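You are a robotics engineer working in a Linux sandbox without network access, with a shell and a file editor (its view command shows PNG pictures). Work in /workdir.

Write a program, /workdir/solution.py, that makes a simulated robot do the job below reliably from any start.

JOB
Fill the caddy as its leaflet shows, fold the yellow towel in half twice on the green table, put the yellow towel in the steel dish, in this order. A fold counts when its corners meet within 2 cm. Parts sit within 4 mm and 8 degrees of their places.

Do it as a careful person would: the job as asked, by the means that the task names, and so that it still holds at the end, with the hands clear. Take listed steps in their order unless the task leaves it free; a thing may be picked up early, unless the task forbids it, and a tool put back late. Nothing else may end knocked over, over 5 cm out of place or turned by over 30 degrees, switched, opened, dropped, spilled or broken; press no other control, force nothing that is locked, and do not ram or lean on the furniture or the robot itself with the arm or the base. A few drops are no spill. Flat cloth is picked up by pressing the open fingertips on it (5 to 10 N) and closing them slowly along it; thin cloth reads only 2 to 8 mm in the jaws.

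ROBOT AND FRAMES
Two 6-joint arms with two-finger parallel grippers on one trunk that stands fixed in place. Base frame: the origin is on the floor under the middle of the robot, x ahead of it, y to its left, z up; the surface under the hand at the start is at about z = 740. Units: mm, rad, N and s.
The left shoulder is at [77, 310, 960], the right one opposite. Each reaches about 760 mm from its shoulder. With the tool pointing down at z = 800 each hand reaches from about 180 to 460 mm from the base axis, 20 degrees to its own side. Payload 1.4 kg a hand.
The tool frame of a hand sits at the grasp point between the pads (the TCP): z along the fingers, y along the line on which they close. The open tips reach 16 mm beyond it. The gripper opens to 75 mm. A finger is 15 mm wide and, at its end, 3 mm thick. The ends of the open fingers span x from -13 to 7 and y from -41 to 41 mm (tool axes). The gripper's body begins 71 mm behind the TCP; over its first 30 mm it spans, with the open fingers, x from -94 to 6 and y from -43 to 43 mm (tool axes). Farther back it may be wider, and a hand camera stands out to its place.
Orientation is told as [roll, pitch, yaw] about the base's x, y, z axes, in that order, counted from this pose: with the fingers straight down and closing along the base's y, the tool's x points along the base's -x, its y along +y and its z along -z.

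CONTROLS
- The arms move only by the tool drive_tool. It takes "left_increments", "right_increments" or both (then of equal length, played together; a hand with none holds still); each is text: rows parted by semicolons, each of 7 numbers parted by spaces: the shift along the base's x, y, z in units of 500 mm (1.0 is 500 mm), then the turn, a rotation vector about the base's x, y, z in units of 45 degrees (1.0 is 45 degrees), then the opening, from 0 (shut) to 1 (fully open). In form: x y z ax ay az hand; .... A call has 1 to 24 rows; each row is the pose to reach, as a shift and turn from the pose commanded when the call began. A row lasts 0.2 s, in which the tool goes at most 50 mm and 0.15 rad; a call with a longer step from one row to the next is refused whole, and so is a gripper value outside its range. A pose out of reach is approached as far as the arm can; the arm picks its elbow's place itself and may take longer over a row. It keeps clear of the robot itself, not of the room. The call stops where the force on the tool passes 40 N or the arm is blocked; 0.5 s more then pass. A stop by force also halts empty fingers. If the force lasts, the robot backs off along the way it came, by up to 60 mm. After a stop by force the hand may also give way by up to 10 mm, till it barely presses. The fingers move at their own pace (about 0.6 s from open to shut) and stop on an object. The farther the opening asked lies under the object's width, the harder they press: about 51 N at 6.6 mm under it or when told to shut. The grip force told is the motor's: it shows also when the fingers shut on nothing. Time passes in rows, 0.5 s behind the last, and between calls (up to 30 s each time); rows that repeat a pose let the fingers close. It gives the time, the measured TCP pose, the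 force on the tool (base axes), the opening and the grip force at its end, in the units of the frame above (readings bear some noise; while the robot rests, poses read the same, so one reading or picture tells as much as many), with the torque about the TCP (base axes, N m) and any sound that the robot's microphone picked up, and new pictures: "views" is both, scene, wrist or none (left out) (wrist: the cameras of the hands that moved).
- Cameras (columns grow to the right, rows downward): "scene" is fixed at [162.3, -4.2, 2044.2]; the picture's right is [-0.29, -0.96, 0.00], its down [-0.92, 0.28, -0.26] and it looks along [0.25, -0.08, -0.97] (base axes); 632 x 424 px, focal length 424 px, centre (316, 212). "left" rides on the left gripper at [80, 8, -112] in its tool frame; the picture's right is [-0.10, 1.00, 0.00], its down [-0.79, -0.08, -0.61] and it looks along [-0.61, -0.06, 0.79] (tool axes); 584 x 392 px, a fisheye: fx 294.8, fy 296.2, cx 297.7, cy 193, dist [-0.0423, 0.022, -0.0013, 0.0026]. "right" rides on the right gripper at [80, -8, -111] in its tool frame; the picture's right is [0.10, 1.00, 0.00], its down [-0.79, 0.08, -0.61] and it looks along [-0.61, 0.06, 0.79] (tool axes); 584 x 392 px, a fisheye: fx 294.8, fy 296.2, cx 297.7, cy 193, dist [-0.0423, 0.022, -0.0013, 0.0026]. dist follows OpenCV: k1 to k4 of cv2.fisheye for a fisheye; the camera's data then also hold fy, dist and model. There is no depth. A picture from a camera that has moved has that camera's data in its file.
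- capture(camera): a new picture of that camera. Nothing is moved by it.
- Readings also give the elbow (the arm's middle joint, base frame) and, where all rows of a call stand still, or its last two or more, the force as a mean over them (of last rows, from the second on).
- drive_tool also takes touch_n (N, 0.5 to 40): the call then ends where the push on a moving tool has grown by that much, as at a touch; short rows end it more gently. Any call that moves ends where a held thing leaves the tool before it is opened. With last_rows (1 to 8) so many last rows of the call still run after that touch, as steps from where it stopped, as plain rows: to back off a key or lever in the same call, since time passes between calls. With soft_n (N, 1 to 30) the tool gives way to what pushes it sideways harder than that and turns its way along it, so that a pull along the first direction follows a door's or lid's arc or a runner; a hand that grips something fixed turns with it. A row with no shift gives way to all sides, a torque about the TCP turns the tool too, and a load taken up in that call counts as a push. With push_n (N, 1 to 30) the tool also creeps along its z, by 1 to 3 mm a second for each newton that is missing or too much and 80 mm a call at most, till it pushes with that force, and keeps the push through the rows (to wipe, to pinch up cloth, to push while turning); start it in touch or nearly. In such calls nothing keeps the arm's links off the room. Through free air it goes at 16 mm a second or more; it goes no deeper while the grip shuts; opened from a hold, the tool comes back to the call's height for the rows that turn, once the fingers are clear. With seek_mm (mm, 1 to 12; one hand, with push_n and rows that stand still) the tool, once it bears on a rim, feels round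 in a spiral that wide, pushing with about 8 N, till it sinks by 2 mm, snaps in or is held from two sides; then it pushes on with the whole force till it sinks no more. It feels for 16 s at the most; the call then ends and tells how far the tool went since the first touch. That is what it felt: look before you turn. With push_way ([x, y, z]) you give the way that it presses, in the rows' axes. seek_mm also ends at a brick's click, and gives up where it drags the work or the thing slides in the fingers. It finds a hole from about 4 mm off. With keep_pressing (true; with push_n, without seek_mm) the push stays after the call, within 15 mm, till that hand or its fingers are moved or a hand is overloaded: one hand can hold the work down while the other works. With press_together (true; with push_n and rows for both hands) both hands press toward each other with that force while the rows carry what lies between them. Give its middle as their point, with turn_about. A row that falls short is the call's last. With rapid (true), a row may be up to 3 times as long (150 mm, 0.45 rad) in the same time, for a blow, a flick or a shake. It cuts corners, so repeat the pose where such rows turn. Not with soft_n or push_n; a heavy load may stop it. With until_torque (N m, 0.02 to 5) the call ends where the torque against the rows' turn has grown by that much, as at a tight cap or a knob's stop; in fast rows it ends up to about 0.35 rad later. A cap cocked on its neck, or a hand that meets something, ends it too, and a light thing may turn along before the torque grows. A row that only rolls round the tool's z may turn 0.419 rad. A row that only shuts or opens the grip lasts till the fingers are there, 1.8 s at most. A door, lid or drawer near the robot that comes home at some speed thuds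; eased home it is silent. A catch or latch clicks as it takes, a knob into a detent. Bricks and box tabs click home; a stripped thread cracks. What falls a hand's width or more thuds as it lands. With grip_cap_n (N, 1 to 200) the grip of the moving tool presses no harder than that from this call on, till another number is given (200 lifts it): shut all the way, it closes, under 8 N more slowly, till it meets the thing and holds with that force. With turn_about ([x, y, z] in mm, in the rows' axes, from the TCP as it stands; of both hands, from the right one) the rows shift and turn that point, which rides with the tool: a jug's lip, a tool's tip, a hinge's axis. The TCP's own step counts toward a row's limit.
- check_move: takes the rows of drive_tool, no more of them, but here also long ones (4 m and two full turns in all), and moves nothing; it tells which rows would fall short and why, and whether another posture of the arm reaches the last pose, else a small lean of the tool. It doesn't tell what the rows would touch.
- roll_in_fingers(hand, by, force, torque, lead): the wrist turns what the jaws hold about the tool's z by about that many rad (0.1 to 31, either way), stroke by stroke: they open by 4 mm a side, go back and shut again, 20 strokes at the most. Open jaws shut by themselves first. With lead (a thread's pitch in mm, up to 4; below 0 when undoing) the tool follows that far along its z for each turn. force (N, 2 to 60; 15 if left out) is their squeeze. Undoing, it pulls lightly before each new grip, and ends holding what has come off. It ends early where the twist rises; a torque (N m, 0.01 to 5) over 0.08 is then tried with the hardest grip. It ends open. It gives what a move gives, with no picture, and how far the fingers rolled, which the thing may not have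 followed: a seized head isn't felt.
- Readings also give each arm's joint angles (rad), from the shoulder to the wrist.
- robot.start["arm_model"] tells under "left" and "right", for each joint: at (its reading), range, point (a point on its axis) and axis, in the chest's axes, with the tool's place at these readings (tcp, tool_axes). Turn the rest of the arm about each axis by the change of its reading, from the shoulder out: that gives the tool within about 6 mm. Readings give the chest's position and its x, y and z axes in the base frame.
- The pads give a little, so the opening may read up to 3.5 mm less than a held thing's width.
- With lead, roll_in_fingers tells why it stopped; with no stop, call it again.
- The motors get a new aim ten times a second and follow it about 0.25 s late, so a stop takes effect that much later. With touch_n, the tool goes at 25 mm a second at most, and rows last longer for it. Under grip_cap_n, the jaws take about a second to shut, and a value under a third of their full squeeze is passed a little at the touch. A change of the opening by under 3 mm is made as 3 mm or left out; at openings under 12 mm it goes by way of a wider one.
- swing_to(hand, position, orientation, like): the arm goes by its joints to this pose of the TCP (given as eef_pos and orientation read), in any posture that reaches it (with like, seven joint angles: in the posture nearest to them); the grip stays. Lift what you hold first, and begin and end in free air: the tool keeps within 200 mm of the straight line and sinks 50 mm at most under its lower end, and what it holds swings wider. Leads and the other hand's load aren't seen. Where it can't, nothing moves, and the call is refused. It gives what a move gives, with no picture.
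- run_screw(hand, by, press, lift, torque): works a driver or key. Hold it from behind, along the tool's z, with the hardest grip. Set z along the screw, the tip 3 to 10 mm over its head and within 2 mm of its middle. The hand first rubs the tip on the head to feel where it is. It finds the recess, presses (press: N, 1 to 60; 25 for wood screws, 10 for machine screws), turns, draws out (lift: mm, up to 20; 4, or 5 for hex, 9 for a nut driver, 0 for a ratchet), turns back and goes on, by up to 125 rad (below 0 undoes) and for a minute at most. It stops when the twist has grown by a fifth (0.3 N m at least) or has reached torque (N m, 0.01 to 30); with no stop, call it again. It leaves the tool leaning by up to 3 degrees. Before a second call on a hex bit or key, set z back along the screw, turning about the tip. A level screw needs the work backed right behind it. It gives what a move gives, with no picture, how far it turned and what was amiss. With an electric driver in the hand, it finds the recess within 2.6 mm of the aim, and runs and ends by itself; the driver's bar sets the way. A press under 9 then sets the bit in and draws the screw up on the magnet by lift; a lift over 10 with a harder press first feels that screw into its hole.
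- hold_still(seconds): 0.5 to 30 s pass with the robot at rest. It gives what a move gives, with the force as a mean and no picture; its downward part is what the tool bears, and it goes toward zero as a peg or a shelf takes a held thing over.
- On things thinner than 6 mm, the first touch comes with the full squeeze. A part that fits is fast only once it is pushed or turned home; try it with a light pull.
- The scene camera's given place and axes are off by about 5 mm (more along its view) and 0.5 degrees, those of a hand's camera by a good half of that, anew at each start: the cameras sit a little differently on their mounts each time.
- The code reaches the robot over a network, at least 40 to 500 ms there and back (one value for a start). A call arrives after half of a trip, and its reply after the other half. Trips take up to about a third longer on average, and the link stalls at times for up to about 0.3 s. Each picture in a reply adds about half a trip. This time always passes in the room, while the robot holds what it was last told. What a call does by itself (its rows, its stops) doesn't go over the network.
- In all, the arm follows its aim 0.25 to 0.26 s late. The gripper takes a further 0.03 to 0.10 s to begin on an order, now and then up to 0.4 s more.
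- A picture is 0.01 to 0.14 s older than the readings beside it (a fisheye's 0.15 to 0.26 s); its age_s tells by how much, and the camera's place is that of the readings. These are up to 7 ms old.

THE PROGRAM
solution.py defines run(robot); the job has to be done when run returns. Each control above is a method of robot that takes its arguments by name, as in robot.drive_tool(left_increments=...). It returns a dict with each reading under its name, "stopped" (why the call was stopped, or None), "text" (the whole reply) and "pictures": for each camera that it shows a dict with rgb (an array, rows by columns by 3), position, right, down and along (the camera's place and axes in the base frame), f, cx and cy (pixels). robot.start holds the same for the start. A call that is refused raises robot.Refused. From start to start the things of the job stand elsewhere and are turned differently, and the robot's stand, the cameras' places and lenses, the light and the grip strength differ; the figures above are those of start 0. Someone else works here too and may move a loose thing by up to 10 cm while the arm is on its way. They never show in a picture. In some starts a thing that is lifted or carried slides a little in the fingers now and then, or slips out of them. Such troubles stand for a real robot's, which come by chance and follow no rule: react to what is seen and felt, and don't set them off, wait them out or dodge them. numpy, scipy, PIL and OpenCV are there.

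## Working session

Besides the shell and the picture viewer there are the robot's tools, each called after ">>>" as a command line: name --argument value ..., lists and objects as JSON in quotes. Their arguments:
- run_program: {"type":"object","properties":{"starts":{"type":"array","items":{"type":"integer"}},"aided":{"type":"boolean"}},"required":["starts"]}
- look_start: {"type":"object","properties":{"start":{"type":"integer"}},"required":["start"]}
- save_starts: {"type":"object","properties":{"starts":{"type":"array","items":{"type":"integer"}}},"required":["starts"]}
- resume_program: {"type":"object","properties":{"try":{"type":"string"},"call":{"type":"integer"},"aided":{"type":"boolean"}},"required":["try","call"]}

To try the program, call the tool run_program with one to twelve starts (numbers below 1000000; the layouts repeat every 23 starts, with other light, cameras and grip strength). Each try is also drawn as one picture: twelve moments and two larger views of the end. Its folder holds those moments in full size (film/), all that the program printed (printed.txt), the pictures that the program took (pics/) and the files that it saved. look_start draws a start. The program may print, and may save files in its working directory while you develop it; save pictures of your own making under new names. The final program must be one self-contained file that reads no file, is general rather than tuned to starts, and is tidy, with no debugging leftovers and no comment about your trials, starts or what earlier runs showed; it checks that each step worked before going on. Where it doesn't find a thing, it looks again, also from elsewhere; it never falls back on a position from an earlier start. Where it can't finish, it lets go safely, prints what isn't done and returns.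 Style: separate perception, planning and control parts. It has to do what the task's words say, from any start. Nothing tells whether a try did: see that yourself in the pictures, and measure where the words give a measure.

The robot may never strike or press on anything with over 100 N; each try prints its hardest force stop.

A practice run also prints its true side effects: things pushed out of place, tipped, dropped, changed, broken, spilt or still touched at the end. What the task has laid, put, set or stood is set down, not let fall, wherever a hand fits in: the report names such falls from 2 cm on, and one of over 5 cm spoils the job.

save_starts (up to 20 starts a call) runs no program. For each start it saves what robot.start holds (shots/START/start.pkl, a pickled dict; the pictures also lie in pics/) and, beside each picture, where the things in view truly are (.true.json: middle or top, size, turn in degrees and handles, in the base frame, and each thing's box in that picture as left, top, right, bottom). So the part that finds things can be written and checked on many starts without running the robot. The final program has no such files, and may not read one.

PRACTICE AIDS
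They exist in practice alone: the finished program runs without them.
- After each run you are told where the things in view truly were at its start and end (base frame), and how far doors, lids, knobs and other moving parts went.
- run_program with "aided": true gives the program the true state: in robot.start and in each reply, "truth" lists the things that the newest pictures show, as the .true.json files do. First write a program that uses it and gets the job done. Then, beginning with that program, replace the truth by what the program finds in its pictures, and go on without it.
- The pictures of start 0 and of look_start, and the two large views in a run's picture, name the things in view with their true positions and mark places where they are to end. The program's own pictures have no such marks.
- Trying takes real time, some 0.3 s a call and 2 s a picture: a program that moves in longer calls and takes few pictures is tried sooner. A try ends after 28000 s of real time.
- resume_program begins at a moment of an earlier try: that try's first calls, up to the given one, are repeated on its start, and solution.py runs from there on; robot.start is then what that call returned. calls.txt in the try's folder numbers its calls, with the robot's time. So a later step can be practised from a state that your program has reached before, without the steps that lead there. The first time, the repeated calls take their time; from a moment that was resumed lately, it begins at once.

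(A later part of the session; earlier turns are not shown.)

```bash
cd /workdir; cat src/e_transfer.py src/g_moves.py
```

```text
from e_space import *  # build: drop

# ======================================================================================
# Planning: taking a part from one place to another
# ======================================================================================
# Heights above a part's foot: of the fingertips, and of the middle of the stretch that the pads hold.
GRIPS = {"bowl": (25.0, 34.0), "soap": (15.0, 21.0), "lid": (12.5, 19.5), "wax": (34.0, 44.0),
         "oil": (27.0, 37.0), "talc": (45.0, 57.0), "flask": (38.0, 50.0), "brush": (64.0, 77.0)}
HOLES_BEYOND = 240.0
TILTS = (-0.15, 0.0, 0.12, 0.25, 0.4, 0.55, 0.7, 0.85)
TURNS = np.radians([0, 15, -15, 30, -30, 45, -45, 60, -60, 75, -75, 90, -90, 105, -105])


def grip_width(name):
    return 2 * SHAPES[name].radius_at(GRIPS[name][1])


def grip_pose(name, foot, yaw, tilt):
    """The hand that holds the upright part with its foot at this point."""
    tips, middle = GRIPS[name]
    hand = tip_pose(np.asarray(foot) + tips * UP, hand_axes(yaw, tilt))
    z = np.arange(FINGER_TIP, -15.0, -0.5)
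    pad = hand.to_world(np.stack([np.maximum((6.5 + finger_far_edge(z)) / 2, -5.0), 0 * z, z], axis=1))
    centre = pad[np.argmin(np.abs(pad[:, 2] - foot[2] - middle))]
    return hand.shifted(at_height(foot - centre, 0.0))


class Stop:
    """Where a hand takes or leaves a part: its pose, the pose above it, its opening, and how good that is."""

    def __init__(self, pose, above, opening, merit):
        self.pose, self.above, self.opening, self.merit = pose, above, opening, merit
        self.shortfall = 0.0


class Transfer:
    def __init__(self, side, pick, merit):
        self.side, self.pick, self.merit = side, pick, merit


def best_of(choices):
    return max(filter(None, choices), key=lambda choice: choice.merit, default=None)


class TransferPlanner:
    """Chooses the hand, its tilt and its turns at both ends so that the part stays upright and nothing is touched."""

    def __init__(self, space):
        self.space, self.scene = space, space.scene

    def stop(self, side, name, pose, plays, ignore=(), least=3.0):
        """The stop at this pose, with the fingers clear of the part by the widest of the plays that fits; or None."""
        space, kinematics = self.space, self.space.kinematics[side]
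        above = pose.shifted((SHAPES[name].height - GRIPS[name][0] + 18.0) * UP)
        if not space.reaches(side, pose, 0.12) or not space.reaches(side, above, 0.06):
            return None
        ease = 5.0 * min(kinematics.margin(above), 0.4) - 1.2 * abs(kinematics.inverse(pose)[0][5])
        for play in plays:
            opening = min(FULL_OPENING, grip_width(name) + 2 * play)
            room = min(space.clearance(side, place, opening, ignore=(name, "arm", "towel", *ignore))
                       for place in (pose, pose.toward(above, 0.5), above))
            if room >= least + 0.5 * (play - plays[-1]):
                towel = self.scene.things.get("towel")
                soft = 0.0 if towel is None else min(0.0, towel.gap(space.balls(side, pose, opening)))
                eye = (pose @ space.calibration.mounts[side]).p + 25.0 * UP
                below = at_height(pose.p, CADDY_TOP) + np.outer(np.arange(0.0, -41.0, -10.0), (1.0, 0.0, 0.0))
                blind = PLATE.hides(eye, below).mean()
                return Stop(pose, above, opening, min(room, 10.0) + play + 0.2 * soft + ease - 5.0 * blind)
        return None

    def pick(self, side, name, tilt):
        """The best stop at the part, which stands upright or nearly so."""
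        part = self.scene.things[name].pose
        yaws = self.space.kinematics[side].azimuth(part.p) + TURNS
        lean = Pose(part.p, rot(np.cross(UP, part.R[:, 2])))
        ignore = ("bowl",) if name in ("soap", "lid") and part.p[2] > TABLE_Z + 5.0 else ()
        return best_of(self.stop(side, name, lean @ grip_pose(name, np.zeros(3), yaw, tilt), (8.0, 5.0), ignore)
                       for yaw in yaws)

    def upright_poses(self, side, foot, grip):
        """Hand poses all round that hold the part, gripped at `grip` in the tool frame, upright on this point."""
        hand = Pose(foot, np.eye(3)) @ grip.inverse()
        first = self.space.kinematics[side].azimuth(foot) - bearing(np.cross(hand.R[:, 1], UP))
        return [Pose(foot, rot_z(first + turn)) @ grip.inverse() for turn in TURNS]

    def place(self, side, name, grip):
        """The best stop that leaves the part in its seat, or as little short of it as the fingers can go."""
        seat = self.scene.seat(name).p
        if name != "soap":
            ignore = ("caddy", "bowl") if name == "lid" else ("caddy",)
            return best_of(self.stop(side, name, pose, (6.0, 3.5), ignore) for pose in self.upright_poses(side, seat, grip))
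        for shortfall in np.arange(0.0, 24.1, 3.0):
            stop = best_of(self.stop(side, name, pose, (1.5,), least=1.0)
                           for pose in self.upright_poses(side, seat + shortfall * UP, grip)[::2])
            if stop is not None:
                stop.shortfall, stop.merit = shortfall, stop.merit - 0.5 * shortfall - 8.0 * (shortfall > 16.0)
                return stop
        return None

    def free_spots(self, name):
        """Places on the table where the part could stand clear of the other things, the handiest first."""
        spots = Grid((260.0, -350.0), (500.0, 450.0), 30.0).points(TABLE_Z).reshape(-1, 3)
        room = np.min([thing.distance(spots + 8.0 * UP) for key, thing in self.scene.things.items() if key != name]
                      + [self.scene.calibration.inside_table(spots) - 30.0], axis=0) - SHAPES[name].radius
        handy = np.minimum(room, 60.0) - 0.15 * np.linalg.norm((spots - (350.0, 100.0, 0.0))[:, :2], axis=1)
        return [spots[k] for k in np.argsort(-handy) if room[k] > 20.0]

    def set_down(self, side, name, grip):
        """The best stop that leaves the part upright on a free spot of the table."""
        for spot in self.free_spots(name)[:12]:
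            stop = best_of(self.stop(side, name, pose, (6.0,)) for pose in self.upright_poses(side, spot, grip))
            if stop is not None:
                return stop
        return None

    def caddy_pull(self):
        """The hand, its pose on the wall at the bowl's hole, and the shift that gets the holes clear of the plate.

        None if they are clear as it is.
        """
        space, caddy = self.space, self.scene.calibration.caddy
        need = HOLES_BEYOND - min(self.scene.seat(name).p[0] for name in CADDY_HOLES)
        if need < 10.0:
            return None
        x, y, radius = CADDY_HOLES["bowl"]
        wall = caddy.to_world(((x - radius - CADDY_HALF[0]) / 2, y, -11.0))
        hand = tip_pose(wall, hand_axes(bearing(caddy.R[:, 1] * np.sign(caddy.R[0, 1])), -0.1))
        rim = np.column_stack([caddy.to_world(caddy_outline(()).points) - 15.0 * UP, np.ones(len(caddy_outline(()).points))])
        parts = [thing for name, thing in self.scene.things.items() if name not in ("caddy", "towel")]
        pulls = []
        for side, ahead, across in itertools.product(SIDES, np.arange(need, 9.0, -9.0), (0.0, 15.0, -15.0, 30.0, -30.0)):
            shift = np.array([ahead, across, 0.0])
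            if all(space.reaches(side, hand.shifted(step)) for step in (shift, 40.0 * UP)):
                room = min(thing.gap(rim + (*shift, 0.0)) for thing in parts)
                room = min(room, space.clearance(side, hand.shifted(shift), 40.0, ignore=("caddy", "towel", "arm")) + 8.0)
                merit = min(room, 20.0) + 0.6 * ahead - 0.1 * abs(across) + 5.0 * min(space.kinematics[side].margin(hand), 0.5)
                pulls += [(merit, side, hand, shift)] if room > 10.0 else []
        return max(pulls, key=lambda pull: pull[0])[1:] if pulls else None

    def caddy_push(self, y):
        """The hand that slides the filled caddy farthest toward this y, with its first and last pose; or None.

        The open fingers push on an end of the caddy, with their straight edges or, tilted, with their sloping ones.
        """
        space, caddy = self.space, self.scene.calibration.caddy
        need = y - caddy.p[1]
        way = caddy.R[:, 0] * np.sign(caddy.R[1, 0] * need)
        face = at_height(caddy.p - way * CADDY_HALF[0], TABLE_Z + 11.0)
        square = rot_z(math.atan(way[0] / way[1]))
        pushes = []
        for side, (sign, tilt), off in itertools.product(SIDES, ((-1, 0.0), (-1, -0.15), (1, 0.6), (1, 0.75)), (0.0, 12.0)):
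            touch = tip_pose(face - 7.0 * way + (off, 0.0, 0.0), hand_axes(bearing(sign * way), tilt))
            first = touch.shifted(-12.0 * way)
            room = min(space.clearance(side, pose, FULL_OPENING, ignore=("caddy", "towel", "arm"))
                       for pose in (touch, first.shifted(50.0 * UP), first))
            if room < 3.0 or not all(space.reaches(side, first.shifted(rise * UP), 0.1) for rise in (0.0, 50.0)):
                continue
            for share in (1.0, 0.8, 0.6, 0.4, 0.2):
                last = Pose(caddy.p + (0.0, share * need, 0.0), square) @ touch.shifted(-caddy.p)
                if all(space.reaches(side, pose, 0.1) and space.clearance(
                        side, pose, FULL_OPENING, ignore=(*SEATS, "caddy", "towel", "arm")) > 3.0
                       for pose in straight(touch, last) + [last.shifted(50.0 * UP - 12.0 * way)]):
                    pushes.append((10.0 * share - abs(tilt) + 0.02 * min(room, 15.0) - 0.01 * off, side, first, last))
                    break
        return max(pushes, key=lambda push: push[0])[1:] if pushes else None

    def transfer(self, name, shunned=()):
        """The best way to take the part so that it can be put in its seat, or else be set down somewhere handier."""
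        picks = [(side, tilt, self.pick(side, name, tilt)) for side, tilt in itertools.product(SIDES, TILTS)]
        for finish in (self.place, self.set_down):
            transfers = []
            for side, tilt, pick in picks:
                end = pick and finish(side, name, pick.pose.inverse() @ self.scene.things[name].pose)
                if end:
                    merit = pick.merit + end.merit - 6.0 * abs(tilt - 0.1) - 6.0 * shunned.count(side)
                    transfers.append(Transfer(side, pick, merit))
            if transfers:
                return best_of(transfers)
        return None
from f_rig import *  # build: drop

# Hand poses (x, y, z, yaw, tilt) from which the cameras together see all of the table that the arms reach.
STATIONS = {"left": [(280, 230, 960, -0.15, -0.05), (400, 130, 1000, -0.35, 0.15), (450, 170, 1010, -0.15, 0.45),
                     (460, 400, 1010, 0.1, 0.35), (330, 450, 970, 0.3, 0.05)],
            "right": [(280, -570, 970, -0.6, 0.05), (400, -520, 1010, -0.3, 0.3), (460, -300, 1010, 0.0, 0.45),
                      (410, -130, 1000, 0.2, 0.2), (260, -110, 960, 0.6, 0.0)]}
STATION_SHIFTS = ((0.0, 0.0, 0.0), (-25.0, 45.0, 25.0), (-10.0, -45.0, -15.0))


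class Load:
    """A part in a hand, at `grip` in the tool frame."""

    def __init__(self, name, grip):
        self.name, self.shape, self.grip = name, SHAPES[name], grip

    def balls(self):
        balls = self.shape.balls()
        return np.column_stack([self.grip.to_world(balls[:, :3]), balls[:, 3]])

    def solid(self, hand):
        return Solid(self.shape, hand @ self.grip)


class Operator:
    """Planned moves and looks, shared by the steps of the job."""

    def __init__(self, robot):
        self.rig = Rig(robot)
        self.calibration = self.rig.calibration
        self.scene = Scene(self.calibration)
        self.space = Space(self.scene)
        self.loads = {side: None for side in SIDES}
        self.surveys = 0

    def note_arms(self):
        for side in SIDES:
            self.space.note_arm(side, self.rig.hand(side), self.rig.arms[side].opening)

    def go(self, side, goal, opening=None, ignore=(), lift=0.0, again=True):
        """Take the hand to a true pose through free air, after lifting it straight up by `lift`."""
        self.note_arms()
        width, load = max(self.rig.arms[side].width, opening or 0.0), self.loads[side]
        start = self.rig.hand(side).shifted(lift * UP)
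        way = self.space.route(side, start, goal, width, load and load.balls(), ignore)
        if way is None:
            raise Trouble(f"the {side} hand has no free way")
        first = straight(self.rig.hand(side), start, 20.0) + [start] if lift else []
        if not self.rig.move(side, *first, *way, opening=opening, step=49.5, turn=0.148):
            if again and self.rig.reply["stopped"] is None:
                return self.go(side, goal, opening, ignore, again=False)
            raise Trouble(f"the {side} hand was stopped on its way")
        if goal.p[2] > TABLE_Z + 150.0:
            self.rig.renew_aim(side)
        self.rig.settle({side: goal}, 9.0, 1)
        if np.linalg.norm(self.rig.hand(side).p - goal.p) > 15.0:
            raise Trouble(f"the {side} hand has not arrived")

    def rise(self, side, height):
        """Lift the hand by up to this much, as straight as its reach allows."""
        hand = self.rig.hand(side)
        for rise in np.arange(height, 0.0, -10.0):
            goal = self.space.lifted(side, hand, hand.p[2] + rise)
            if goal is not None and np.linalg.norm((goal.p - hand.p)[:2]) < 0.4 * rise:
                self.rig.move(side, goal, step=20.0)
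                return

    def rest_pose(self, side):
        sign = 1.0 if side == "left" else -1.0
        return Pose((260.0, sign * 520.0, 960.0), hand_axes(sign * 0.8, 0.1))

    def park(self, side):
        if np.linalg.norm(self.rig.hand(side).p - self.rest_pose(side).p) > 30.0:
            self.go(side, self.rest_pose(side))

    def look(self, side, expect_caddy=False):
        """A view from the hand, placed exactly; the scene learns from it."""
        view = self.rig.picture(side)
        held = [load.solid(self.rig.hand(hand)) for hand, load in self.loads.items() if load]
        view.shows_caddy = self.scene.align(view, held)
        if view.shows_caddy is False and expect_caddy:
            view.shows_caddy = self.scene.find_caddy([view], held)
        self.scene.check_parts(view, held)
        return view

    def view(self, side, points, heights, avoid=(), expect_caddy=False):
        """Move the open hand to where its camera shows the points, and look."""
        self.note_arms()
        pose = self.space.viewpoint(side, np.atleast_2d(points), heights, self.rig.hand(side), avoid)
        if pose is None:
            raise Trouble(f"the {side} hand has no place to look from")
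        self.go(side, pose, None if self.loads[side] else FULL_OPENING)
        return self.look(side, expect_caddy)

    def survey(self):
        """Look over the whole table with both hands, from other places each time, and find everything anew."""
        views, shift = [], STATION_SHIFTS[self.surveys % len(STATION_SHIFTS)]
        self.surveys += 1
        for side in SIDES if self.scene.things else ():
            self.park(side)
        for stations in zip(*STATIONS.values()):
            goals = {side: Pose(np.add(station[:3], shift), hand_axes(*station[3:]))
                     for side, station in zip(STATIONS, stations)}
            ways = {side: self.space.sweep(side, self.rig.hand(side), goal) for side, goal in goals.items()}
            self.rig.follow(ways, 49.5, 0.148, rest=2, openings={side: [FULL_OPENING] for side in SIDES})
            views += [self.rig.picture(side) for side in SIDES]
        self.scene.take_in(views, [load.name for load in self.loads.values() if load])
```

```bash
cd /workdir; cat src/c_things.py
```

```text
from b_calib import *  # build: drop

# ======================================================================================
# Perception: solid things on the table
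# ======================================================================================
# Each colour as mean and spread of log(red/green), log(blue/green) and log(green).
COLOURS = {
    "table": ((-0.21, -0.14, 4.92), (0.05, 0.04, 0.2)),
    "mirror": ((-0.2, -0.18, 4.5), (0.1, 0.08, 0.3)),
    "steel": ((0.0, -0.03, 5.0), (0.06, 0.07, 0.35)),
    "inside": ((0.02, -0.06, 4.6), (0.06, 0.06, 0.3)),
    "white": ((-0.02, 0.01, 5.3), (0.06, 0.06, 0.25)),
    "mint": ((-0.08, -0.08, 5.1), (0.05, 0.05, 0.25)),
    "cream": ((0.05, -0.16, 5.0), (0.06, 0.07, 0.28)),
    "paper": ((0.05, -0.08, 5.15), (0.06, 0.06, 0.25)),
    "pink": ((0.23, 0.0, 5.2), (0.06, 0.06, 0.35)),
    "teal": ((-0.68, -0.08, 4.3), (0.22, 0.07, 0.25)),
    "blue": ((-0.27, 0.52, 4.05), (0.14, 0.24, 0.3)),
    "yellow": ((0.16, -0.62, 5.15), (0.06, 0.15, 0.25)),
    "green": ((-0.55, -0.32, 4.65), (0.14, 0.1, 0.25)),
    "amber": ((0.48, -0.42, 4.3), (0.18, 0.2, 0.27)),
    "brown": ((0.37, -0.38, 4.5), (0.09, 0.12, 0.33)),
    "tan": ((0.17, -0.3, 4.82), (0.06, 0.07, 0.25)),
    "black": ((-0.07, -0.02, 3.95), (0.1, 0.1, 0.35)),
}
COLOUR_NAMES = list(COLOURS)
COLOUR_MEANS, COLOUR_SPREADS = np.array(list(COLOURS.values())).transpose(1, 0, 2)
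TABLE_COLOUR, MIRROR_COLOUR, NOTHING = 0, 1, -1


def tones(rgb):
    logs = np.log(rgb + 10.0)
    return np.stack([logs[..., 0] - logs[..., 1], logs[..., 2] - logs[..., 1], logs[..., 1]], axis=-1)


def likeness(rgb, colour):
    """How well pixels suit a colour (an index, or an array of them): from 0 to 1."""
    return (1.0 + np.sum(((tones(rgb) - COLOUR_MEANS[colour]) / COLOUR_SPREADS[colour]) ** 2, axis=-1) / 8.0) ** -3


def is_towel(rgb):
    r, g, b = rgb[..., 0], rgb[..., 1], rgb[..., 2]
    return (g > 1.6 * b) & (g > 0.74 * r) & (g < 1.04 * r) & (r > 25)


def line_of_sight(eye, points):
    """Unit rays from the eye to the points, and their lengths."""
    rays = np.asarray(points, float) - eye
    lengths = np.linalg.norm(rays, axis=-1)
    return rays / lengths[..., None], lengths


class Thing:
    """Something that takes up room: it tells its distance from points, and which points it hides from an eye."""

    def gap(self, balls):
        return np.min(self.distance(balls[:, :3]) - balls[:, 3])


class Block(Thing):
    """A convex solid, given by the normals of its faces and their distances from the pose's origin."""

    def __init__(self, pose, normals, distances):
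        self.pose, self.normals, self.distances = pose, np.array(normals, float), np.array(distances, float)

    @staticmethod
    def box(pose, half):
        return Block(pose, np.vstack([np.eye(3), -np.eye(3)]), np.tile(half, 2))

    def distance(self, points):
        return np.max(self.pose.to_local(points) @ self.normals.T - self.distances, axis=-1)

    def hides(self, eye, points, slack=2.0):
        start = self.normals @ self.pose.to_local(eye) - self.distances - slack
        rise = self.pose.to_local(points) @ self.normals.T - self.distances - slack - start
        share = -start / np.where(np.abs(rise) < 1e-9, 1e-9, rise)
        enter, leave = np.where(rise < 0, share, 0.0).max(axis=-1), np.where(rise < 0, 1.0, share).min(axis=-1)
        return enter < np.minimum(leave, 0.97)


class Shape:
    """A round body, outlined by (radius, height, colour of the stretch that ends there) from its foot up."""

    def __init__(self, *outline):
        self.corners = np.array([corner[:2] for corner in outline], float)
        self.colours = np.array([COLOUR_NAMES.index(corner[2]) for corner in outline[1:]] + [NOTHING])
        self.radius, self.height = self.corners.max(axis=0)
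        self.outside = self.corners[:int(np.argmax(self.corners[:, 1])) + 1]

    def balls(self):
        """Small balls (x, y, z, radius) all over the outside."""
        levels = np.unique(np.round([*np.arange(0.0, self.height, 12.0), *self.outside[:, 1]]))
        rings = [Curve.circle((0.0, 0.0, z), self.radius_at(z + 0.3) - 1.0, int(self.radius / 2) + 4).points for z in levels]
        return np.column_stack([np.vstack(rings), np.full(sum(map(len, rings)), 1.5)])

    def radius_at(self, z):
        return np.interp(z, self.outside[:, 1], self.outside[:, 0])

    def cast(self, eye, rays):
        """How far unit rays from the eye (own frame) go till they meet the body, and the colours that they meet."""
        (r0, z0), (dr, dz) = self.corners[:-1].T, np.diff(self.corners, axis=0).T
        dz = np.where(np.abs(dz) < 0.01, 0.01, dz)
        radius, growth = r0 + dr / dz * (eye[2] - z0), dr / dz * rays[..., 2:]
        a = np.sum(rays[..., :2] ** 2, axis=-1, keepdims=True) - growth ** 2
        b = (rays[..., :2] @ eye[:2])[..., None] - radius * growth
        square = b * b - a * (eye[:2] @ eye[:2] - radius ** 2)
        depths = np.full(square.shape, np.inf)
        for sign in (1.0, -1.0):
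            depth = (sign * np.sqrt(np.maximum(square, 0.0)) - b) / np.where(np.abs(a) < 1e-12, 1e-12, a)
            share = (eye[2] + depth * rays[..., 2:] - z0) / dz
            depths = np.where((square > 0) & (share >= 0) & (share <= 1) & (depth > 0), np.minimum(depth, depths), depths)
        depth = depths.min(axis=-1)
        return depth, self.colours[np.where(np.isfinite(depth), depths.argmin(axis=-1), -1)]

    def curves(self, eye):
        """The rims, and the lines along which the sides turn away from the eye (own frame)."""
        curves = [Curve.circle((0.0, 0.0, z), r, int(2.5 * r) + 8) for r, z in self.corners if r > 0]
        for (r0, z0), (r1, z1) in zip(self.outside[:-1], self.outside[1:]):
            cosine = (r0 + (r1 - r0) * (eye[2] - z0) / max(z1 - z0, 1e-6)) / math.hypot(eye[0], eye[1])
            for sign in (1.0, -1.0) if abs(cosine) < 1 and z1 - z0 > 2.5 else ():
                spoke = heading(bearing(eye) + sign * math.acos(cosine))
                ends = r0 * spoke + z0 * UP, r1 * spoke + z1 * UP
                curves.append(Curve.line(0.9 * ends[0] + 0.1 * ends[1], 0.1 * ends[0] + 0.9 * ends[1], spoke, 2.5))
        return Curve.join(curves)

    @functools.lru_cache(maxsize=None)
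    def spots(self, elevation):
        """Points that a far eye toward +x sees at this elevation, on the body and just beside it, with their colours."""
        back, up = rot((0.0, -elevation, 0.0))[:, [0, 2]].T
        span = 2 * self.radius * math.sin(elevation) + self.height * math.cos(elevation)
        step = math.sqrt(2 * self.radius * span / 55)
        plane = np.mgrid[-14:15, -14:15].transpose(1, 2, 0) * step @ np.array([(0.0, 1.0, 0.0), up])
        eye = self.height / 2 * UP + 350.0 * back
        rays = line_of_sight(eye, plane + self.height / 2 * UP)[0]
        depth, colours = self.cast(eye, rays)
        gap, nearest = ndimage.distance_transform_edt(colours == NOTHING, return_indices=True)
        beside = (gap > 1.1) & (gap < 2.1) & (np.indices(gap.shape).sum(axis=0) % 2 == 0)
        points = eye + rays * depth[tuple(nearest)][..., None]
        return points[gap == 0], colours[gap == 0], points[beside], colours[tuple(nearest)][beside]


SHAPES = {
    "bowl": Shape((0, 0), (21, 0, "mirror"), (23.5, 4, "mirror"), (23.5, 20, "mirror"), (28.6, 25, "mirror"),
                  (29, 40.8, "mirror"), (27.7, 42.3, "white"), (26, 41.4, "white"), (26, 27, "inside"), (20.5, 22, "inside"),
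                  (20.5, 4, "inside"), (0, 4, "inside")),
    "soap": Shape((0, 0), (17, 0, "pink"), (18.6, 2.6, "pink"), (18.6, 23.3, "pink"), (16.7, 26, "pink"), (0, 26, "pink")),
    "lid": Shape((0, 0), (24.7, 0, "mirror"), (24.7, 5.8, "mirror"), (29.7, 6.2, "mirror"), (29.7, 7, "white"),
                 (6.9, 11.1, "white"), (6.9, 24.2, "brown"), (5.5, 26, "brown"), (0, 26, "brown")),
    "wax": Shape((0, 0), (10.3, 0, "teal"), (10.9, 0.8, "teal"), (10.9, 33.8, "teal"), (9.9, 33.8, "teal"),
                 (9.9, 52.6, "white"), (7.5, 55.9, "white"), (0, 55.9, "white")),
    "oil": Shape((0, 0), (10.8, 0, "blue"), (11.4, 0.9, "blue"), (11.4, 18.2, "blue"), (11.4, 39.9, "cream"),
                 (11.4, 44.6, "blue"), (7.6, 49.8, "blue"), (8.5, 50.4, "yellow"), (8.5, 63.2, "yellow"),
                 (7.9, 63.8, "yellow"), (0, 63.8, "yellow")),
    "talc": Shape((0, 0), (13.2, 0, "steel"), (14, 1.3, "steel"), (14, 19.5, "steel"), (14, 57.5, "mint"),
                  (14, 65.6, "steel"), (14.1, 65.7, "green"), (14.1, 72.9, "green"), (11.8, 75.1, "green"),
                  (0, 75.1, "green")),
    "flask": Shape((0, 0), (17, 0, "amber"), (18, 1.8, "amber"), (18, 21, "amber"), (18, 51.6, "cream"),
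                   (18, 60.8, "amber"), (7.8, 72.6, "amber"), (7.8, 75.8, "amber"), (10.4, 76.1, "black"),
                   (10.4, 88.8, "black"), (9.5, 90, "black"), (0, 90, "black")),
    "brush": Shape((0, 0), (14.1, 0, "black"), (15, 1.4, "black"), (15, 21, "black"), (12.4, 31.8, "black"),
                   (14.1, 40.5, "black"), (12.3, 46.6, "black"), (9.8, 46.8, "black"), (16.7, 80.8, "tan"),
                   (11.2, 88.7, "tan"), (0, 91, "tan")),
}


class Solid(Thing):
    """A round body at its place."""

    def __init__(self, shape, pose):
        self.shape, self.pose = shape, pose

    @staticmethod
    def standing(shape, point, z=TABLE_Z):
        return Solid(shape, Pose(at_height(point, z), np.eye(3)))

    def distance(self, points):
        local = self.pose.to_local(points)
        spot = np.stack([np.hypot(local[..., 0], local[..., 1]), local[..., 2]], axis=-1)
        offsets, sides = spot[..., None, :] - self.shape.corners[:-1], np.diff(self.shape.corners, axis=0)
        share = np.clip(np.sum(offsets * sides, axis=-1) / (np.sum(sides ** 2, axis=-1) + 1e-9), 0.0, 1.0)
        gap = np.linalg.norm(offsets - share[..., None] * sides, axis=-1).min(axis=-1)
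        level = offsets[..., 1] / np.where(sides[:, 1] == 0, 1e-9, sides[:, 1])
        walls_beyond = np.sum((level >= 0) & (level < 1) & (offsets[..., 0] < level * sides[:, 0]), axis=-1)
        return np.where(walls_beyond % 2, -gap, gap)

    def gap(self, balls):
        local = self.pose.to_local(balls[:, :3])
        rough = np.maximum(np.hypot(local[:, 0], local[:, 1]) - self.shape.radius, local[:, 2] - self.shape.height)
        rough -= balls[:, 3]
        return rough.min() if rough.min() > 30.0 else min(30.0, super().gap(balls[rough <= 30.0]))

    def hides(self, eye, points, slack=2.0):
        eye = self.pose.to_local(eye)
        rays, lengths = line_of_sight(eye, self.pose.to_local(points))
        middle = self.shape.height / 2 * UP - eye
        near = np.linalg.norm(np.cross(rays, middle), axis=-1) < math.hypot(self.shape.height / 2, self.shape.radius) + slack
        hidden = np.zeros(lengths.shape, bool)
        for shift in np.array([(1, 0, 0.7), (-1, 0, 0.7), (0, 1, -0.7), (0, -1, -0.7)]) * slack if near.any() else ():
            hidden[near] |= self.shape.cast(eye + shift, rays[near])[0] < lengths[near] - slack - 1.0
        return hidden


def hidden_by(things):
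    """A test of which points these things hide from an eye."""
    def hidden(eye, points):
        return np.any([np.zeros(np.shape(points)[:-1], bool)] + [thing.hides(eye, points) for thing in things], axis=0)
    return hidden


def part_evidence(view, shape, feet):
    """For each place of the foot: how well the view agrees with the part (-1 to 1), and the weight of that."""
    sight, lengths = line_of_sight(view.camera.pose.p, feet + shape.height / 2 * UP)
    levels = np.round(np.arcsin(-sight[:, 2]) / 0.2).astype(int)
    agreement, weight = np.zeros(len(feet)), np.zeros(len(feet))
    for level in np.unique(levels[(levels >= 2) & (lengths < 650)]):
        chosen = (levels == level) & (lengths < 650)
        back = -sight[chosen] * (1, 1, 0) / (np.hypot(sight[chosen, 0], sight[chosen, 1])[:, None] + 1e-9)
        axes = np.stack([back, np.cross(UP, back), np.broadcast_to(UP, back.shape)], axis=1)
        on, on_colours, beside, beside_colours = shape.spots(min(level * 0.2, 1.5))
        on, on_colours = on[on_colours != MIRROR_COLOUR], on_colours[on_colours != MIRROR_COLOUR]
        inner, outer = (view.colours(feet[chosen, None] + points @ axes) for points in (on, beside))
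        shares = np.bincount(on_colours)[on_colours] ** -0.5
        shares /= shares.sum()
        fits = np.sqrt(likeness(inner, on_colours)) * (1.0 - likeness(inner, TABLE_COLOUR))
        spills = np.sqrt(likeness(outer, beside_colours)) * (1.0 - np.sqrt(likeness(outer, TABLE_COLOUR)))
        seen = np.isfinite(fits) @ shares
        agreement[chosen] = np.nan_to_num(fits) @ shares / (seen + 1e-6) - 0.7 * np.nan_to_num(spills).mean(axis=1)
        weight[chosen] = seen ** 2 * (300.0 / np.maximum(lengths[chosen], 250.0)) ** 2
    return agreement, weight


def search_part(views, shape, feet):
    """The likeliest of these places for the part's foot: how well the views agree with it, and the place."""
    def scores(places):
        agreement, weight = np.array([part_evidence(view, shape, places) for view in views]).transpose(1, 0, 2)
        return np.sum(agreement * weight, axis=0) / (weight.sum(axis=0) + 0.15)

    best = feet[np.argsort(-scores(feet))[:8]]
    fine = (best[:, None] + [(x, y, 0.0) for x in (-2.0, 0.0, 2.0) for y in (-2.0, 0.0, 2.0)]).reshape(-1, 3)
    values = scores(fine)
    return float(values.max()), fine[values.argmax()]


def part_edges(view, solid, reach, hidden):
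    """Points on the part's visible outlines, where the picture has their edges, the normals, and how many were sought."""
    camera, eye = view.camera, solid.pose.to_local(view.camera.pose.p)
    curve = solid.shape.curves(eye)
    placed = curve.placed(solid.pose)
    pixels, normals = placed.in_picture(camera)
    rays = camera.rays(pixels + normals * np.array([-1.5, -0.2, 0.2, 1.5])[:, None, None]) @ solid.pose.R
    depths, colours = solid.shape.cast(eye, rays)
    sought = (colours[1] != colours[2]) & (colours[0] == colours[1]) & (colours[2] == colours[3])
    sought &= depths[1:3].min(axis=0) > np.linalg.norm(curve.points - eye, axis=1) - 5.0
    sought &= (colours.max(axis=0) > MIRROR_COLOUR) & np.isfinite(sample(view.rgb, pixels)[:, 0])
    sought &= ~hidden(camera.pose.p, placed.points)
    covered = is_towel(sample(view.rgb, pixels - 2.5 * normals)) & is_towel(sample(view.rgb, pixels + 2.5 * normals))
    sought &= ~covered | np.any(colours == COLOUR_NAMES.index("yellow"), axis=0)
    pixels, normals, colours = pixels[sought], normals[sought], colours[:, sought]
    offsets = np.arange(-reach - 2.0, reach + 2.01, 0.5)
    values = profiles(view.rgb, pixels, normals, offsets)
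    strength = np.linalg.norm(values[:, 2:-6] - values[:, 6:-2], axis=-1)
    choice = np.sqrt(strength)
    for colour, other_colour, part in ((colours[0], colours[3], values[:, :-8]), (colours[3], colours[0], values[:, 8:])):
        choice *= np.where(colour[:, None] == NOTHING, 1.0 - 0.8 * likeness(part, other_colour[:, None]),
                           0.03 + np.sqrt(likeness(part, colour[:, None])))
    shift, sound = peak_offsets(strength, offsets[4:-4], 14.0, choice)
    sound &= np.nan_to_num(choice).max(axis=1, initial=0.0) > 0.6
    return curve.points[sought][sound], (pixels + normals * shift[:, None])[sound], normals[sound], len(sound)


def fit_part(views, solid, spread, hidden, reaches=(8.0, 4.0, 2.5, 2.0)):
    """Fit the part's pose, known to within `spread` (a covariance of its twist), to the views.

    Gives the part at its new place, and the share of its visible outlines that the pictures bear out.
    """
    state, information, share = np.zeros(6), np.linalg.inv(spread), 0.0
    for reach in reaches:
        trial = Solid(solid.shape, solid.pose.nudged(state))
        found = [part_edges(view, trial, reach, hidden) for view in views]
        if sum(len(edges[0]) for edges in found) < 8:
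            return solid, 0.0

        def residuals(twist):
            pose = solid.pose.nudged(twist)
            return np.concatenate([np.sum((view.camera.project(pose.to_world(points)) - edges) * normals, axis=1)
                                   for view, (points, edges, normals, _) in zip(views, found)])

        steps = np.array([0.01] * 3 + [1e-4] * 3)
        state, _, errors = robust_fit(residuals, state, information, steps, max(0.5, reach / 4), 2.0, 4)
        share = np.sum(np.abs(errors) < 1.0) / max(20, sum(edges[3] for edges in found))
    return Solid(solid.shape, solid.pose.nudged(state)), share


def on_level(shift, rise=0.05, tip=1e-4):
    """The covariance of a twist that mostly shifts a thing along the table."""
    return np.diag(np.square([shift, shift, rise, tip, tip, 1e-4]))


DISH_HALF = np.array([142.5, 107.5, 15.0])
DISH_FLOOR = TABLE_Z + 4.0
LEAFLET_HALF = np.array([96.5, 210.0])
LEAFLET_HEIGHT = 266.0


def top_view(views, points, colour):
    """How well the points suit a colour, as a mean over the views that see them, the steeper ones foremost."""
    total, weights = np.zeros(points.shape[:-1]), np.zeros(points.shape[:-1])
    for view in views:
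        suits = np.sqrt(likeness(view.colours(points), COLOUR_NAMES.index(colour)))
        weight = np.isfinite(suits) * np.clip(-line_of_sight(view.camera.pose.p, points)[0][..., 2] - 0.3, 0, 1) ** 2
        total, weights = total + np.nan_to_num(suits) * weight, weights + weight
    return total / (weights + 0.01)


def search_slab(layer, grid, yaws, half, ring):
    """The best match (score from -1 to 1, level pose) of a rectangle that is positive in the layer.

    `ring` tells for points in the rectangle's frame whether the layer is to be negative there.
    """
    cells = int((math.hypot(*half) + 30.0) / grid.cell)
    offsets = (np.stack(np.indices((2 * cells + 1,) * 2), axis=-1) - cells) * grid.cell
    best = (-np.inf, None)
    for yaw in yaws:
        local = offsets @ rot_z(yaw)[:2, :2]
        beyond = np.max(np.abs(local) - half, axis=-1)
        inside, outside = beyond < 0, (beyond > 0) & (beyond < 20.0) & ring(local)
        kernel = 0.5 * (inside / inside.sum() - outside / outside.sum())
        score = cv2.filter2D(layer.astype(np.float32), -1, kernel.astype(np.float32), borderType=cv2.BORDER_CONSTANT)
        cell = np.unravel_index(score.argmax(), score.shape)
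        if score[cell] > best[0]:
            best = (float(score[cell]), Pose(grid.place(cell, TABLE_Z), grid.frame.R @ rot_z(yaw)))
    return best


def table_grid(calibration, cell):
    return Grid(-TABLE_HALF, TABLE_HALF, cell, calibration.table)


def search_dish(views, calibration):
    """The steel dish as a block, or None."""
    grid = table_grid(calibration, 4.0)
    points = grid.points(TABLE_Z + 2 * DISH_HALF[2])
    layer = top_view(views, points, "steel") - top_view(views, points, "table")
    score, pose = search_slab(layer, grid, np.radians(np.arange(-90.0, 90.0, 2.0)), DISH_HALF[:2], lambda local: True)
    return Block.box(pose.shifted(DISH_HALF[2] * UP), DISH_HALF) if score > 0.3 else None


def search_leaflet(views, calibration):
    """The leaflet, which stands like a tent, as a block found by the foot of its front; or None."""
    grid = table_grid(calibration, 3.0)
    points = grid.points(TABLE_Z)
    layer = top_view(views, points, "paper") - top_view(views, points, "table")
    score, foot = search_slab(layer, grid, np.radians(np.arange(-50.0, 50.1, 2.0)), (7.0, LEAFLET_HALF[1]),
                              lambda local: local[..., 0] < 7.0)
    pose = foot @ Pose((LEAFLET_HALF[0] - 12.0, 0.0, 0.0), np.eye(3))
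    slope = unit((LEAFLET_HEIGHT, 0.0, LEAFLET_HALF[0]))
    faces = [slope, slope * (-1, 1, 1), (0, 1, 0), (0, -1, 0), UP]
    distances = [LEAFLET_HALF[0] * slope[0]] * 2 + [LEAFLET_HALF[1]] * 2 + [LEAFLET_HEIGHT]
    return Block(pose, faces, distances) if score > 0.25 else None
```

```bash
cd /workdir; cat src/d_scene.py src/f_rig.py
```

```text
from d_towel import *  # build: drop

# ======================================================================================
# Perception: the scene as a whole
# ======================================================================================
# The plate that carries the arms reaches out over the table.
PLATE = Block.box(Pose((0.0, 0.0, 841.0), np.eye(3)), (168.0, 500.0, 16.0))
HOLE_DEPTH = 17.0
# Where each part belongs, in the leaflet's order: its hole, and its foot's height above that hole's floor.
SEATS = {"bowl": ("bowl", 0.0), "soap": ("bowl", 4.0), "lid": ("bowl", 36.0), "wax": ("wax", 0.0),
         "oil": ("oil", 0.0), "talc": ("talc", 0.0), "flask": ("flask", 0.0), "brush": ("brush", 0.0)}


def seat_in_caddy(name):
    hole, rise = SEATS[name]
    return Pose((*CADDY_HOLES[hole][:2], rise - HOLE_DEPTH), np.eye(3))


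class Scene:
    """Where the things are, kept up to date from the views."""

    def __init__(self, calibration):
        self.calibration = calibration
        self.things = {}
        self.seated = {}
        self.lost = set()

    @property
    def empty_holes(self):
        return [name for name in CADDY_HOLES if name not in self.seated]

    def seat(self, name):
        return self.calibration.caddy @ seat_in_caddy(name)

    def hidden(self, *but, held=()):
        return hidden_by([thing for name, thing in self.things.items() if name not in but] + [PLATE, *held])

    def follow_caddy(self):
        caddy = self.calibration.caddy
        half_height = (CADDY_TOP - TABLE_Z) / 2
        self.things["caddy"] = Block.box(caddy.shifted(-half_height * UP), (*CADDY_HALF, half_height))
        for name, place in self.seated.items():
            self.things[name] = Solid(SHAPES[name], caddy @ place)

    def align(self, view, held=()):
        """Place the view exactly, by the caddy and the table's edges. Tells whether the caddy was where it is thought to be."""
        found = self.calibration.absorb(view, self.empty_holes, self.hidden("caddy", held=held))
        if self.calibration.has_caddy:
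            self.follow_caddy()
        return found

    def find_caddy(self, views, held=()):
        """Search the views for the caddy (near its last place, if it had one), and confirm it by its edges."""
        calibration = self.calibration
        known, last = calibration.has_caddy, calibration.state[calibration.CADDY].copy()
        grid = Grid(last[:2] - 250.0, last[:2] + 250.0, 3.0) if known else Grid((50.0, -750.0), (800.0, 750.0), 4.0)
        yaws = last[2] + np.arange(-0.9, 0.91, 0.075) if known else np.arange(0.0, 2 * math.pi, 0.1)
        for view in views:
            score, place = search_caddy(view, grid, yaws, self.empty_holes)
            if score > 0.3:
                calibration.set_caddy(place)
                self.follow_caddy()
                if self.align(view, held):
                    return True
        calibration.set_caddy(last)
        calibration.has_caddy = known
        self.follow_caddy()
        return False

    def free_feet(self, views, middle=None, reach=None):
        """Places on the table that the views show as not bare and that no large thing takes up."""
        points = table_grid(self.calibration, 5.0).points(TABLE_Z).reshape(-1, 3)
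        keep = top_view(views, points, "table") < 0.62
        keep &= np.any([np.isfinite(view.colours(points)[:, 0]) for view in views], axis=0)
        for name in {"caddy", "dish", "leaflet"} & set(self.things):
            keep &= self.things[name].distance(points + 5.0 * UP) > 3.0
        return points[keep if middle is None else keep & (np.linalg.norm(points - middle, axis=1) < reach)]

    def find_part(self, name, views, feet):
        """Search these places for a loose part; tells whether it was found."""
        for _ in range(3):
            score, foot = search_part(views, SHAPES[name], feet) if len(feet) else (0.0, None)
            if score < 0.3:
                break
            near = sorted(views, key=lambda view: -part_evidence(view, SHAPES[name], foot[None])[1][0])[:3]
            part, share = fit_part(near, Solid.standing(SHAPES[name], foot), on_level(4.0), self.hidden(name, "towel"))
            if share > 0.45:
                self.things[name] = part
                self.lost.discard(name)
                return True
            feet = feet[np.linalg.norm(feet - foot, axis=1) > 15.0]
        self.lost.add(name)
        return False

    def take_in(self, views, in_hand=()):
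        """Find everything anew in views of the whole table."""
        self.things = {}
        for view in views:
            self.calibration.place(view)
        if not self.find_caddy(views):
            self.things = {}
            return
        for view in views:
            self.align(view)
        if not self.calibration.has_table:
            self.calibration.set_table(search_table(views))
            for view in views + views:
                self.align(view)
        for name, search in (("dish", search_dish), ("leaflet", search_leaflet)):
            thing = search(views, self.calibration)
            self.things.update({name: thing} if thing else {})
        feet = self.free_feet(views)
        for name in SEATS:
            if name not in self.seated and name not in in_hand:
                self.find_part(name, views, feet)
        towel = TowelMap(self.calibration.table.p, TABLE_HALF[1], 4.0)
        for view in views:
            towel.add(view)
        if towel.area:
            self.things["towel"] = Heap(towel)

    def check_parts(self, view, held=()):
        """See whether the loose parts that the view should show are still there, and follow those that are not."""
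        for name in [name for name in SEATS if name in self.things and name not in self.seated]:
            part = self.things[name]
            axis = part.pose.to_world(np.outer((0.1, 0.5, 0.9), part.shape.height * UP))
            agreement, weight = part_evidence(view, part.shape, part.pose.p[None])
            if weight[0] < 0.45 or self.hidden(name, held=held)(view.camera.pose.p, axis).any():
                continue
            fitted, share = fit_part([view], part, on_level(3.0), self.hidden(name, held=held))
            if share > 0.45:
                self.things[name] = fitted
            elif agreement[0] < 0.25:
                self.find_part(name, [view], self.free_feet([view], part.pose.p, 130.0))

    def shows_soap_in_bowl(self, view):
        """Whether the bowl stands in its hole and is pink where the seated soap has its top."""
        seat = self.seat("soap")
        top = seat.to_world(Curve.circle((0.0, 0.0, SHAPES["soap"].height), 10.0, 24).points)
        pink = likeness(view.colours(top), COLOUR_NAMES.index("pink"))
        bowl = fit_part([view], self.things["bowl"], on_level(1.0, 1.0, 0.02), hidden_by([PLATE]), (4.0, 2.5, 2.0))
        note('soap', np.sum(pink > 0.1), np.isfinite(pink).sum(), np.nanmedian(pink), bowl[1])
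        return np.sum(pink > 0.05) >= max(8, 0.7 * np.isfinite(pink).sum()) and bowl[1] > 0.3
from e_cloth import *  # build: drop

# ======================================================================================
# Control: the arms, moved in true poses
# ======================================================================================
MOST_ROWS = 24
JOINT_STIFFNESS = 1000.0 * np.array([80.0, 80.0, 80.0, 10.0, 10.0, 10.0])


class Trouble(Exception):
    """A step did not go as planned; whoever asked for it may look again and retry."""


class Arm:
    """One arm's latest readings and the pose that it was last told to take."""

    def __init__(self, side, start):
        self.side = side
        self.kinematics = Kinematics(start["arm_model"][side], np.array(start["chest position"], float))
        self.take(start)
        self.aim, self.opening = self.read, FULL_OPENING
        self.aim_is_exact = True
        self.nominal_mount = self.read.inverse() @ Camera(start["pictures"][side]).pose

    def take(self, reply):
        def reading(name):
            return np.array(reply[f"{self.side}_{name}"], float)

        turn = Rotation.from_euler("xyz", reading("orientation")).as_matrix()
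        self.read = Pose(reading("eef_pos"), turn @ FINGERS_DOWN)
        self.q = reading("joint angles")[list(Kinematics.MOVING)]
        self.force = reading("mean force" if f"{self.side}_mean force" in reply else "wrist_force")
        self.width = float(reading("grip_width"))

    def give(self, pose, force, point):
        """How far the command must lie beyond `pose` for the hand to exert `force` at `point`."""
        q = self.kinematics.inverse(pose)[0]
        tool, points, axes = self.kinematics.chain(q)
        torques = np.cross(axes, point - points) @ force
        return tool.twist_to(self.kinematics.forward(q + torques / JOINT_STIFFNESS))


class Rig:
    """Drives the robot: turns true poses into rows, follows the commands and takes pictures."""

    def __init__(self, robot):
        self.robot = robot
        self.arms = {side: Arm(side, robot.start) for side in SIDES}
        self.kinematics = {side: arm.kinematics for side, arm in self.arms.items()}
        self.calibration = Calibration(self.kinematics)
        self.reply, self.at_rest = robot.start, True
        for side, arm in self.arms.items():
            view = View(side, robot.start["pictures"][side], arm.read, arm.q, arm.width)
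            self.calibration.mounts[side] = measure_mount([view], arm.nominal_mount)

    def hand(self, side):
        """Where the hand truly is."""
        return self.calibration.true_tool(side, self.arms[side].read, self.arms[side].q)

    def drive(self, paths, openings=None, **options):
        """Play commanded poses (and openings in mm) row by row; tells whether all rows ran."""
        openings = openings or {}
        count = max(len(rows) for rows in (*paths.values(), *openings.values()))
        for first in range(0, count, MOST_ROWS):
            arguments, ends = {}, {}
            for side in {*paths, *openings}:
                arm = self.arms[side]
                path, widths = paths.get(side, [arm.aim]), openings.get(side, [arm.opening])
                rows = []
                for k in range(first, min(count, first + MOST_ROWS)):
                    pose, width = path[min(k, len(path) - 1)], widths[min(k, len(widths) - 1)]
                    twist = arm.aim.twist_to(pose)
                    numbers = [*twist[:3] / 500, *twist[3:] / (math.pi / 4), np.clip(width / FULL_OPENING, 0, 1)]
                    rows.append(" ".join(f"{number:.5f}" for number in numbers))
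                arguments[f"{side}_increments"] = "; ".join(rows)
                ends[arm] = pose, width
            try:
                self.take(self.robot.drive_tool(views="none", **arguments, **options))
            except self.robot.Refused as refusal:
                raise Trouble(f"a move was refused ({refusal})") from refusal
            done = self.reply["stopped"] is None and "out of reach" not in self.reply["text"]
            for arm, (pose, width) in ends.items():
                arm.aim, arm.opening, arm.aim_is_exact = pose if done else arm.read, width, done and arm.aim_is_exact
            if not done:
                note('cut', self.reply['stopped'], [line[:160] for line in self.reply['text'].split('\n') if 'out of reach' in line][:1])
                return False
        return True

    def renew_aim(self, side):
        """In free air, give the arm its aim anew if a call that ended early has left that in doubt."""
        arm = self.arms[side]
        if arm.aim_is_exact:
            return
        angles = Rotation.from_matrix(arm.aim.R @ FINGERS_DOWN.T).as_euler("xyz")
        note('renew', side, arm.aim.twist_to(arm.read) * [1, 1, 1, 57, 57, 57])
        try:
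            self.take(self.robot.swing_to(hand=side, position=arm.aim.p.tolist(), orientation=angles.tolist(),
                                          like=[float(angle) for angle in self.reply[f"{side}_joint angles"]]))
        except self.robot.Refused:
            note('refused')
            return
        note('renewed', side, arm.aim.twist_to(arm.read) * [1, 1, 1, 57, 57, 57], self.reply['stopped'])
        arm.aim_is_exact = self.reply["stopped"] is None

    def take(self, reply):
        self.reply, self.at_rest = reply, False
        for arm in self.arms.values():
            arm.take(reply)

    def follow(self, ways, step=45.0, turn=0.13, rest=1, openings=None, **options):
        """Move the hands through true poses on straight lines; all hands pass their n-th pose together."""
        paths = {side: [] for side in ways}
        for k in range(max(len(way) for way in ways.values())):
            legs = {}
            for side, way in ways.items():
                start = paths[side][-1] if paths[side] else self.arms[side].aim
                legs[side] = (start, self.calibration.reading_for(side, way[min(k, len(way) - 1)]))
            count = max(len(straight(start, end, step, turn)) for start, end in legs.values())
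            for side, (start, end) in legs.items():
                paths[side] += [start.toward(end, (n + 1) / count) for n in range(count)]
        return self.drive({side: path + path[-1:] * rest for side, path in paths.items()}, openings, **options)

    def move(self, side, *way, opening=None, **options):
        return self.follow({side: way}, openings=None if opening is None else {side: [opening]}, **options)

    def play(self, side, poses, openings=None):
        """Move the hand through true poses, one a row."""
        path = [self.calibration.reading_for(side, pose) for pose in poses]
        return self.drive({side: straight(self.arms[side].aim, path[0]) + path[1:]}, openings and {side: openings})

    def nudge(self, twists, step=20.0, rest=1, **options):
        """Shift the commands by these twists, whatever they were."""
        paths = {side: straight(self.arms[side].aim, self.arms[side].aim.nudged(twist), step, 0.1)
                 for side, twist in twists.items()}
        return self.drive({side: path + path[-1:] * rest for side, path in paths.items()}, **options)

    def settle(self, goals, tolerance=0.6, rounds=3):
        """Correct the commands until the hands rest at these true poses."""
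        for _ in range(rounds):
            misses = {side: self.hand(side).twist_to(goal) for side, goal in goals.items()}
            misses = {side: miss for side, miss in misses.items()
                      if max(np.linalg.norm(miss[:3]), 60 * np.linalg.norm(miss[3:])) > tolerance}
            if not misses or not self.nudge(misses):
                break

    def grip(self, openings, rows=4, **options):
        """Bring the fingers to these openings (mm) evenly over so many rows."""
        ramps = {side: list(np.linspace(self.arms[side].opening, width, rows + 1)[1:])
                 for side, width in openings.items()}
        return self.drive({}, ramps, **options)

    def picture(self, side):
        """A new view from the resting hand, placed by the arm's model."""
        if not self.at_rest:
            self.take(self.robot.hold_still(seconds=0.5))
            self.at_rest = True
        arm = self.arms[side]
        picture = self.robot.capture(camera=side)["pictures"][side]
        read = Camera(picture).pose @ arm.nominal_mount.inverse()
        view = View(side, picture, read, arm.kinematics.inverse(read)[0], arm.width)
        view.mask_hand(self.calibration.mounts[side])
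        self.calibration.place(view)
        return view
```

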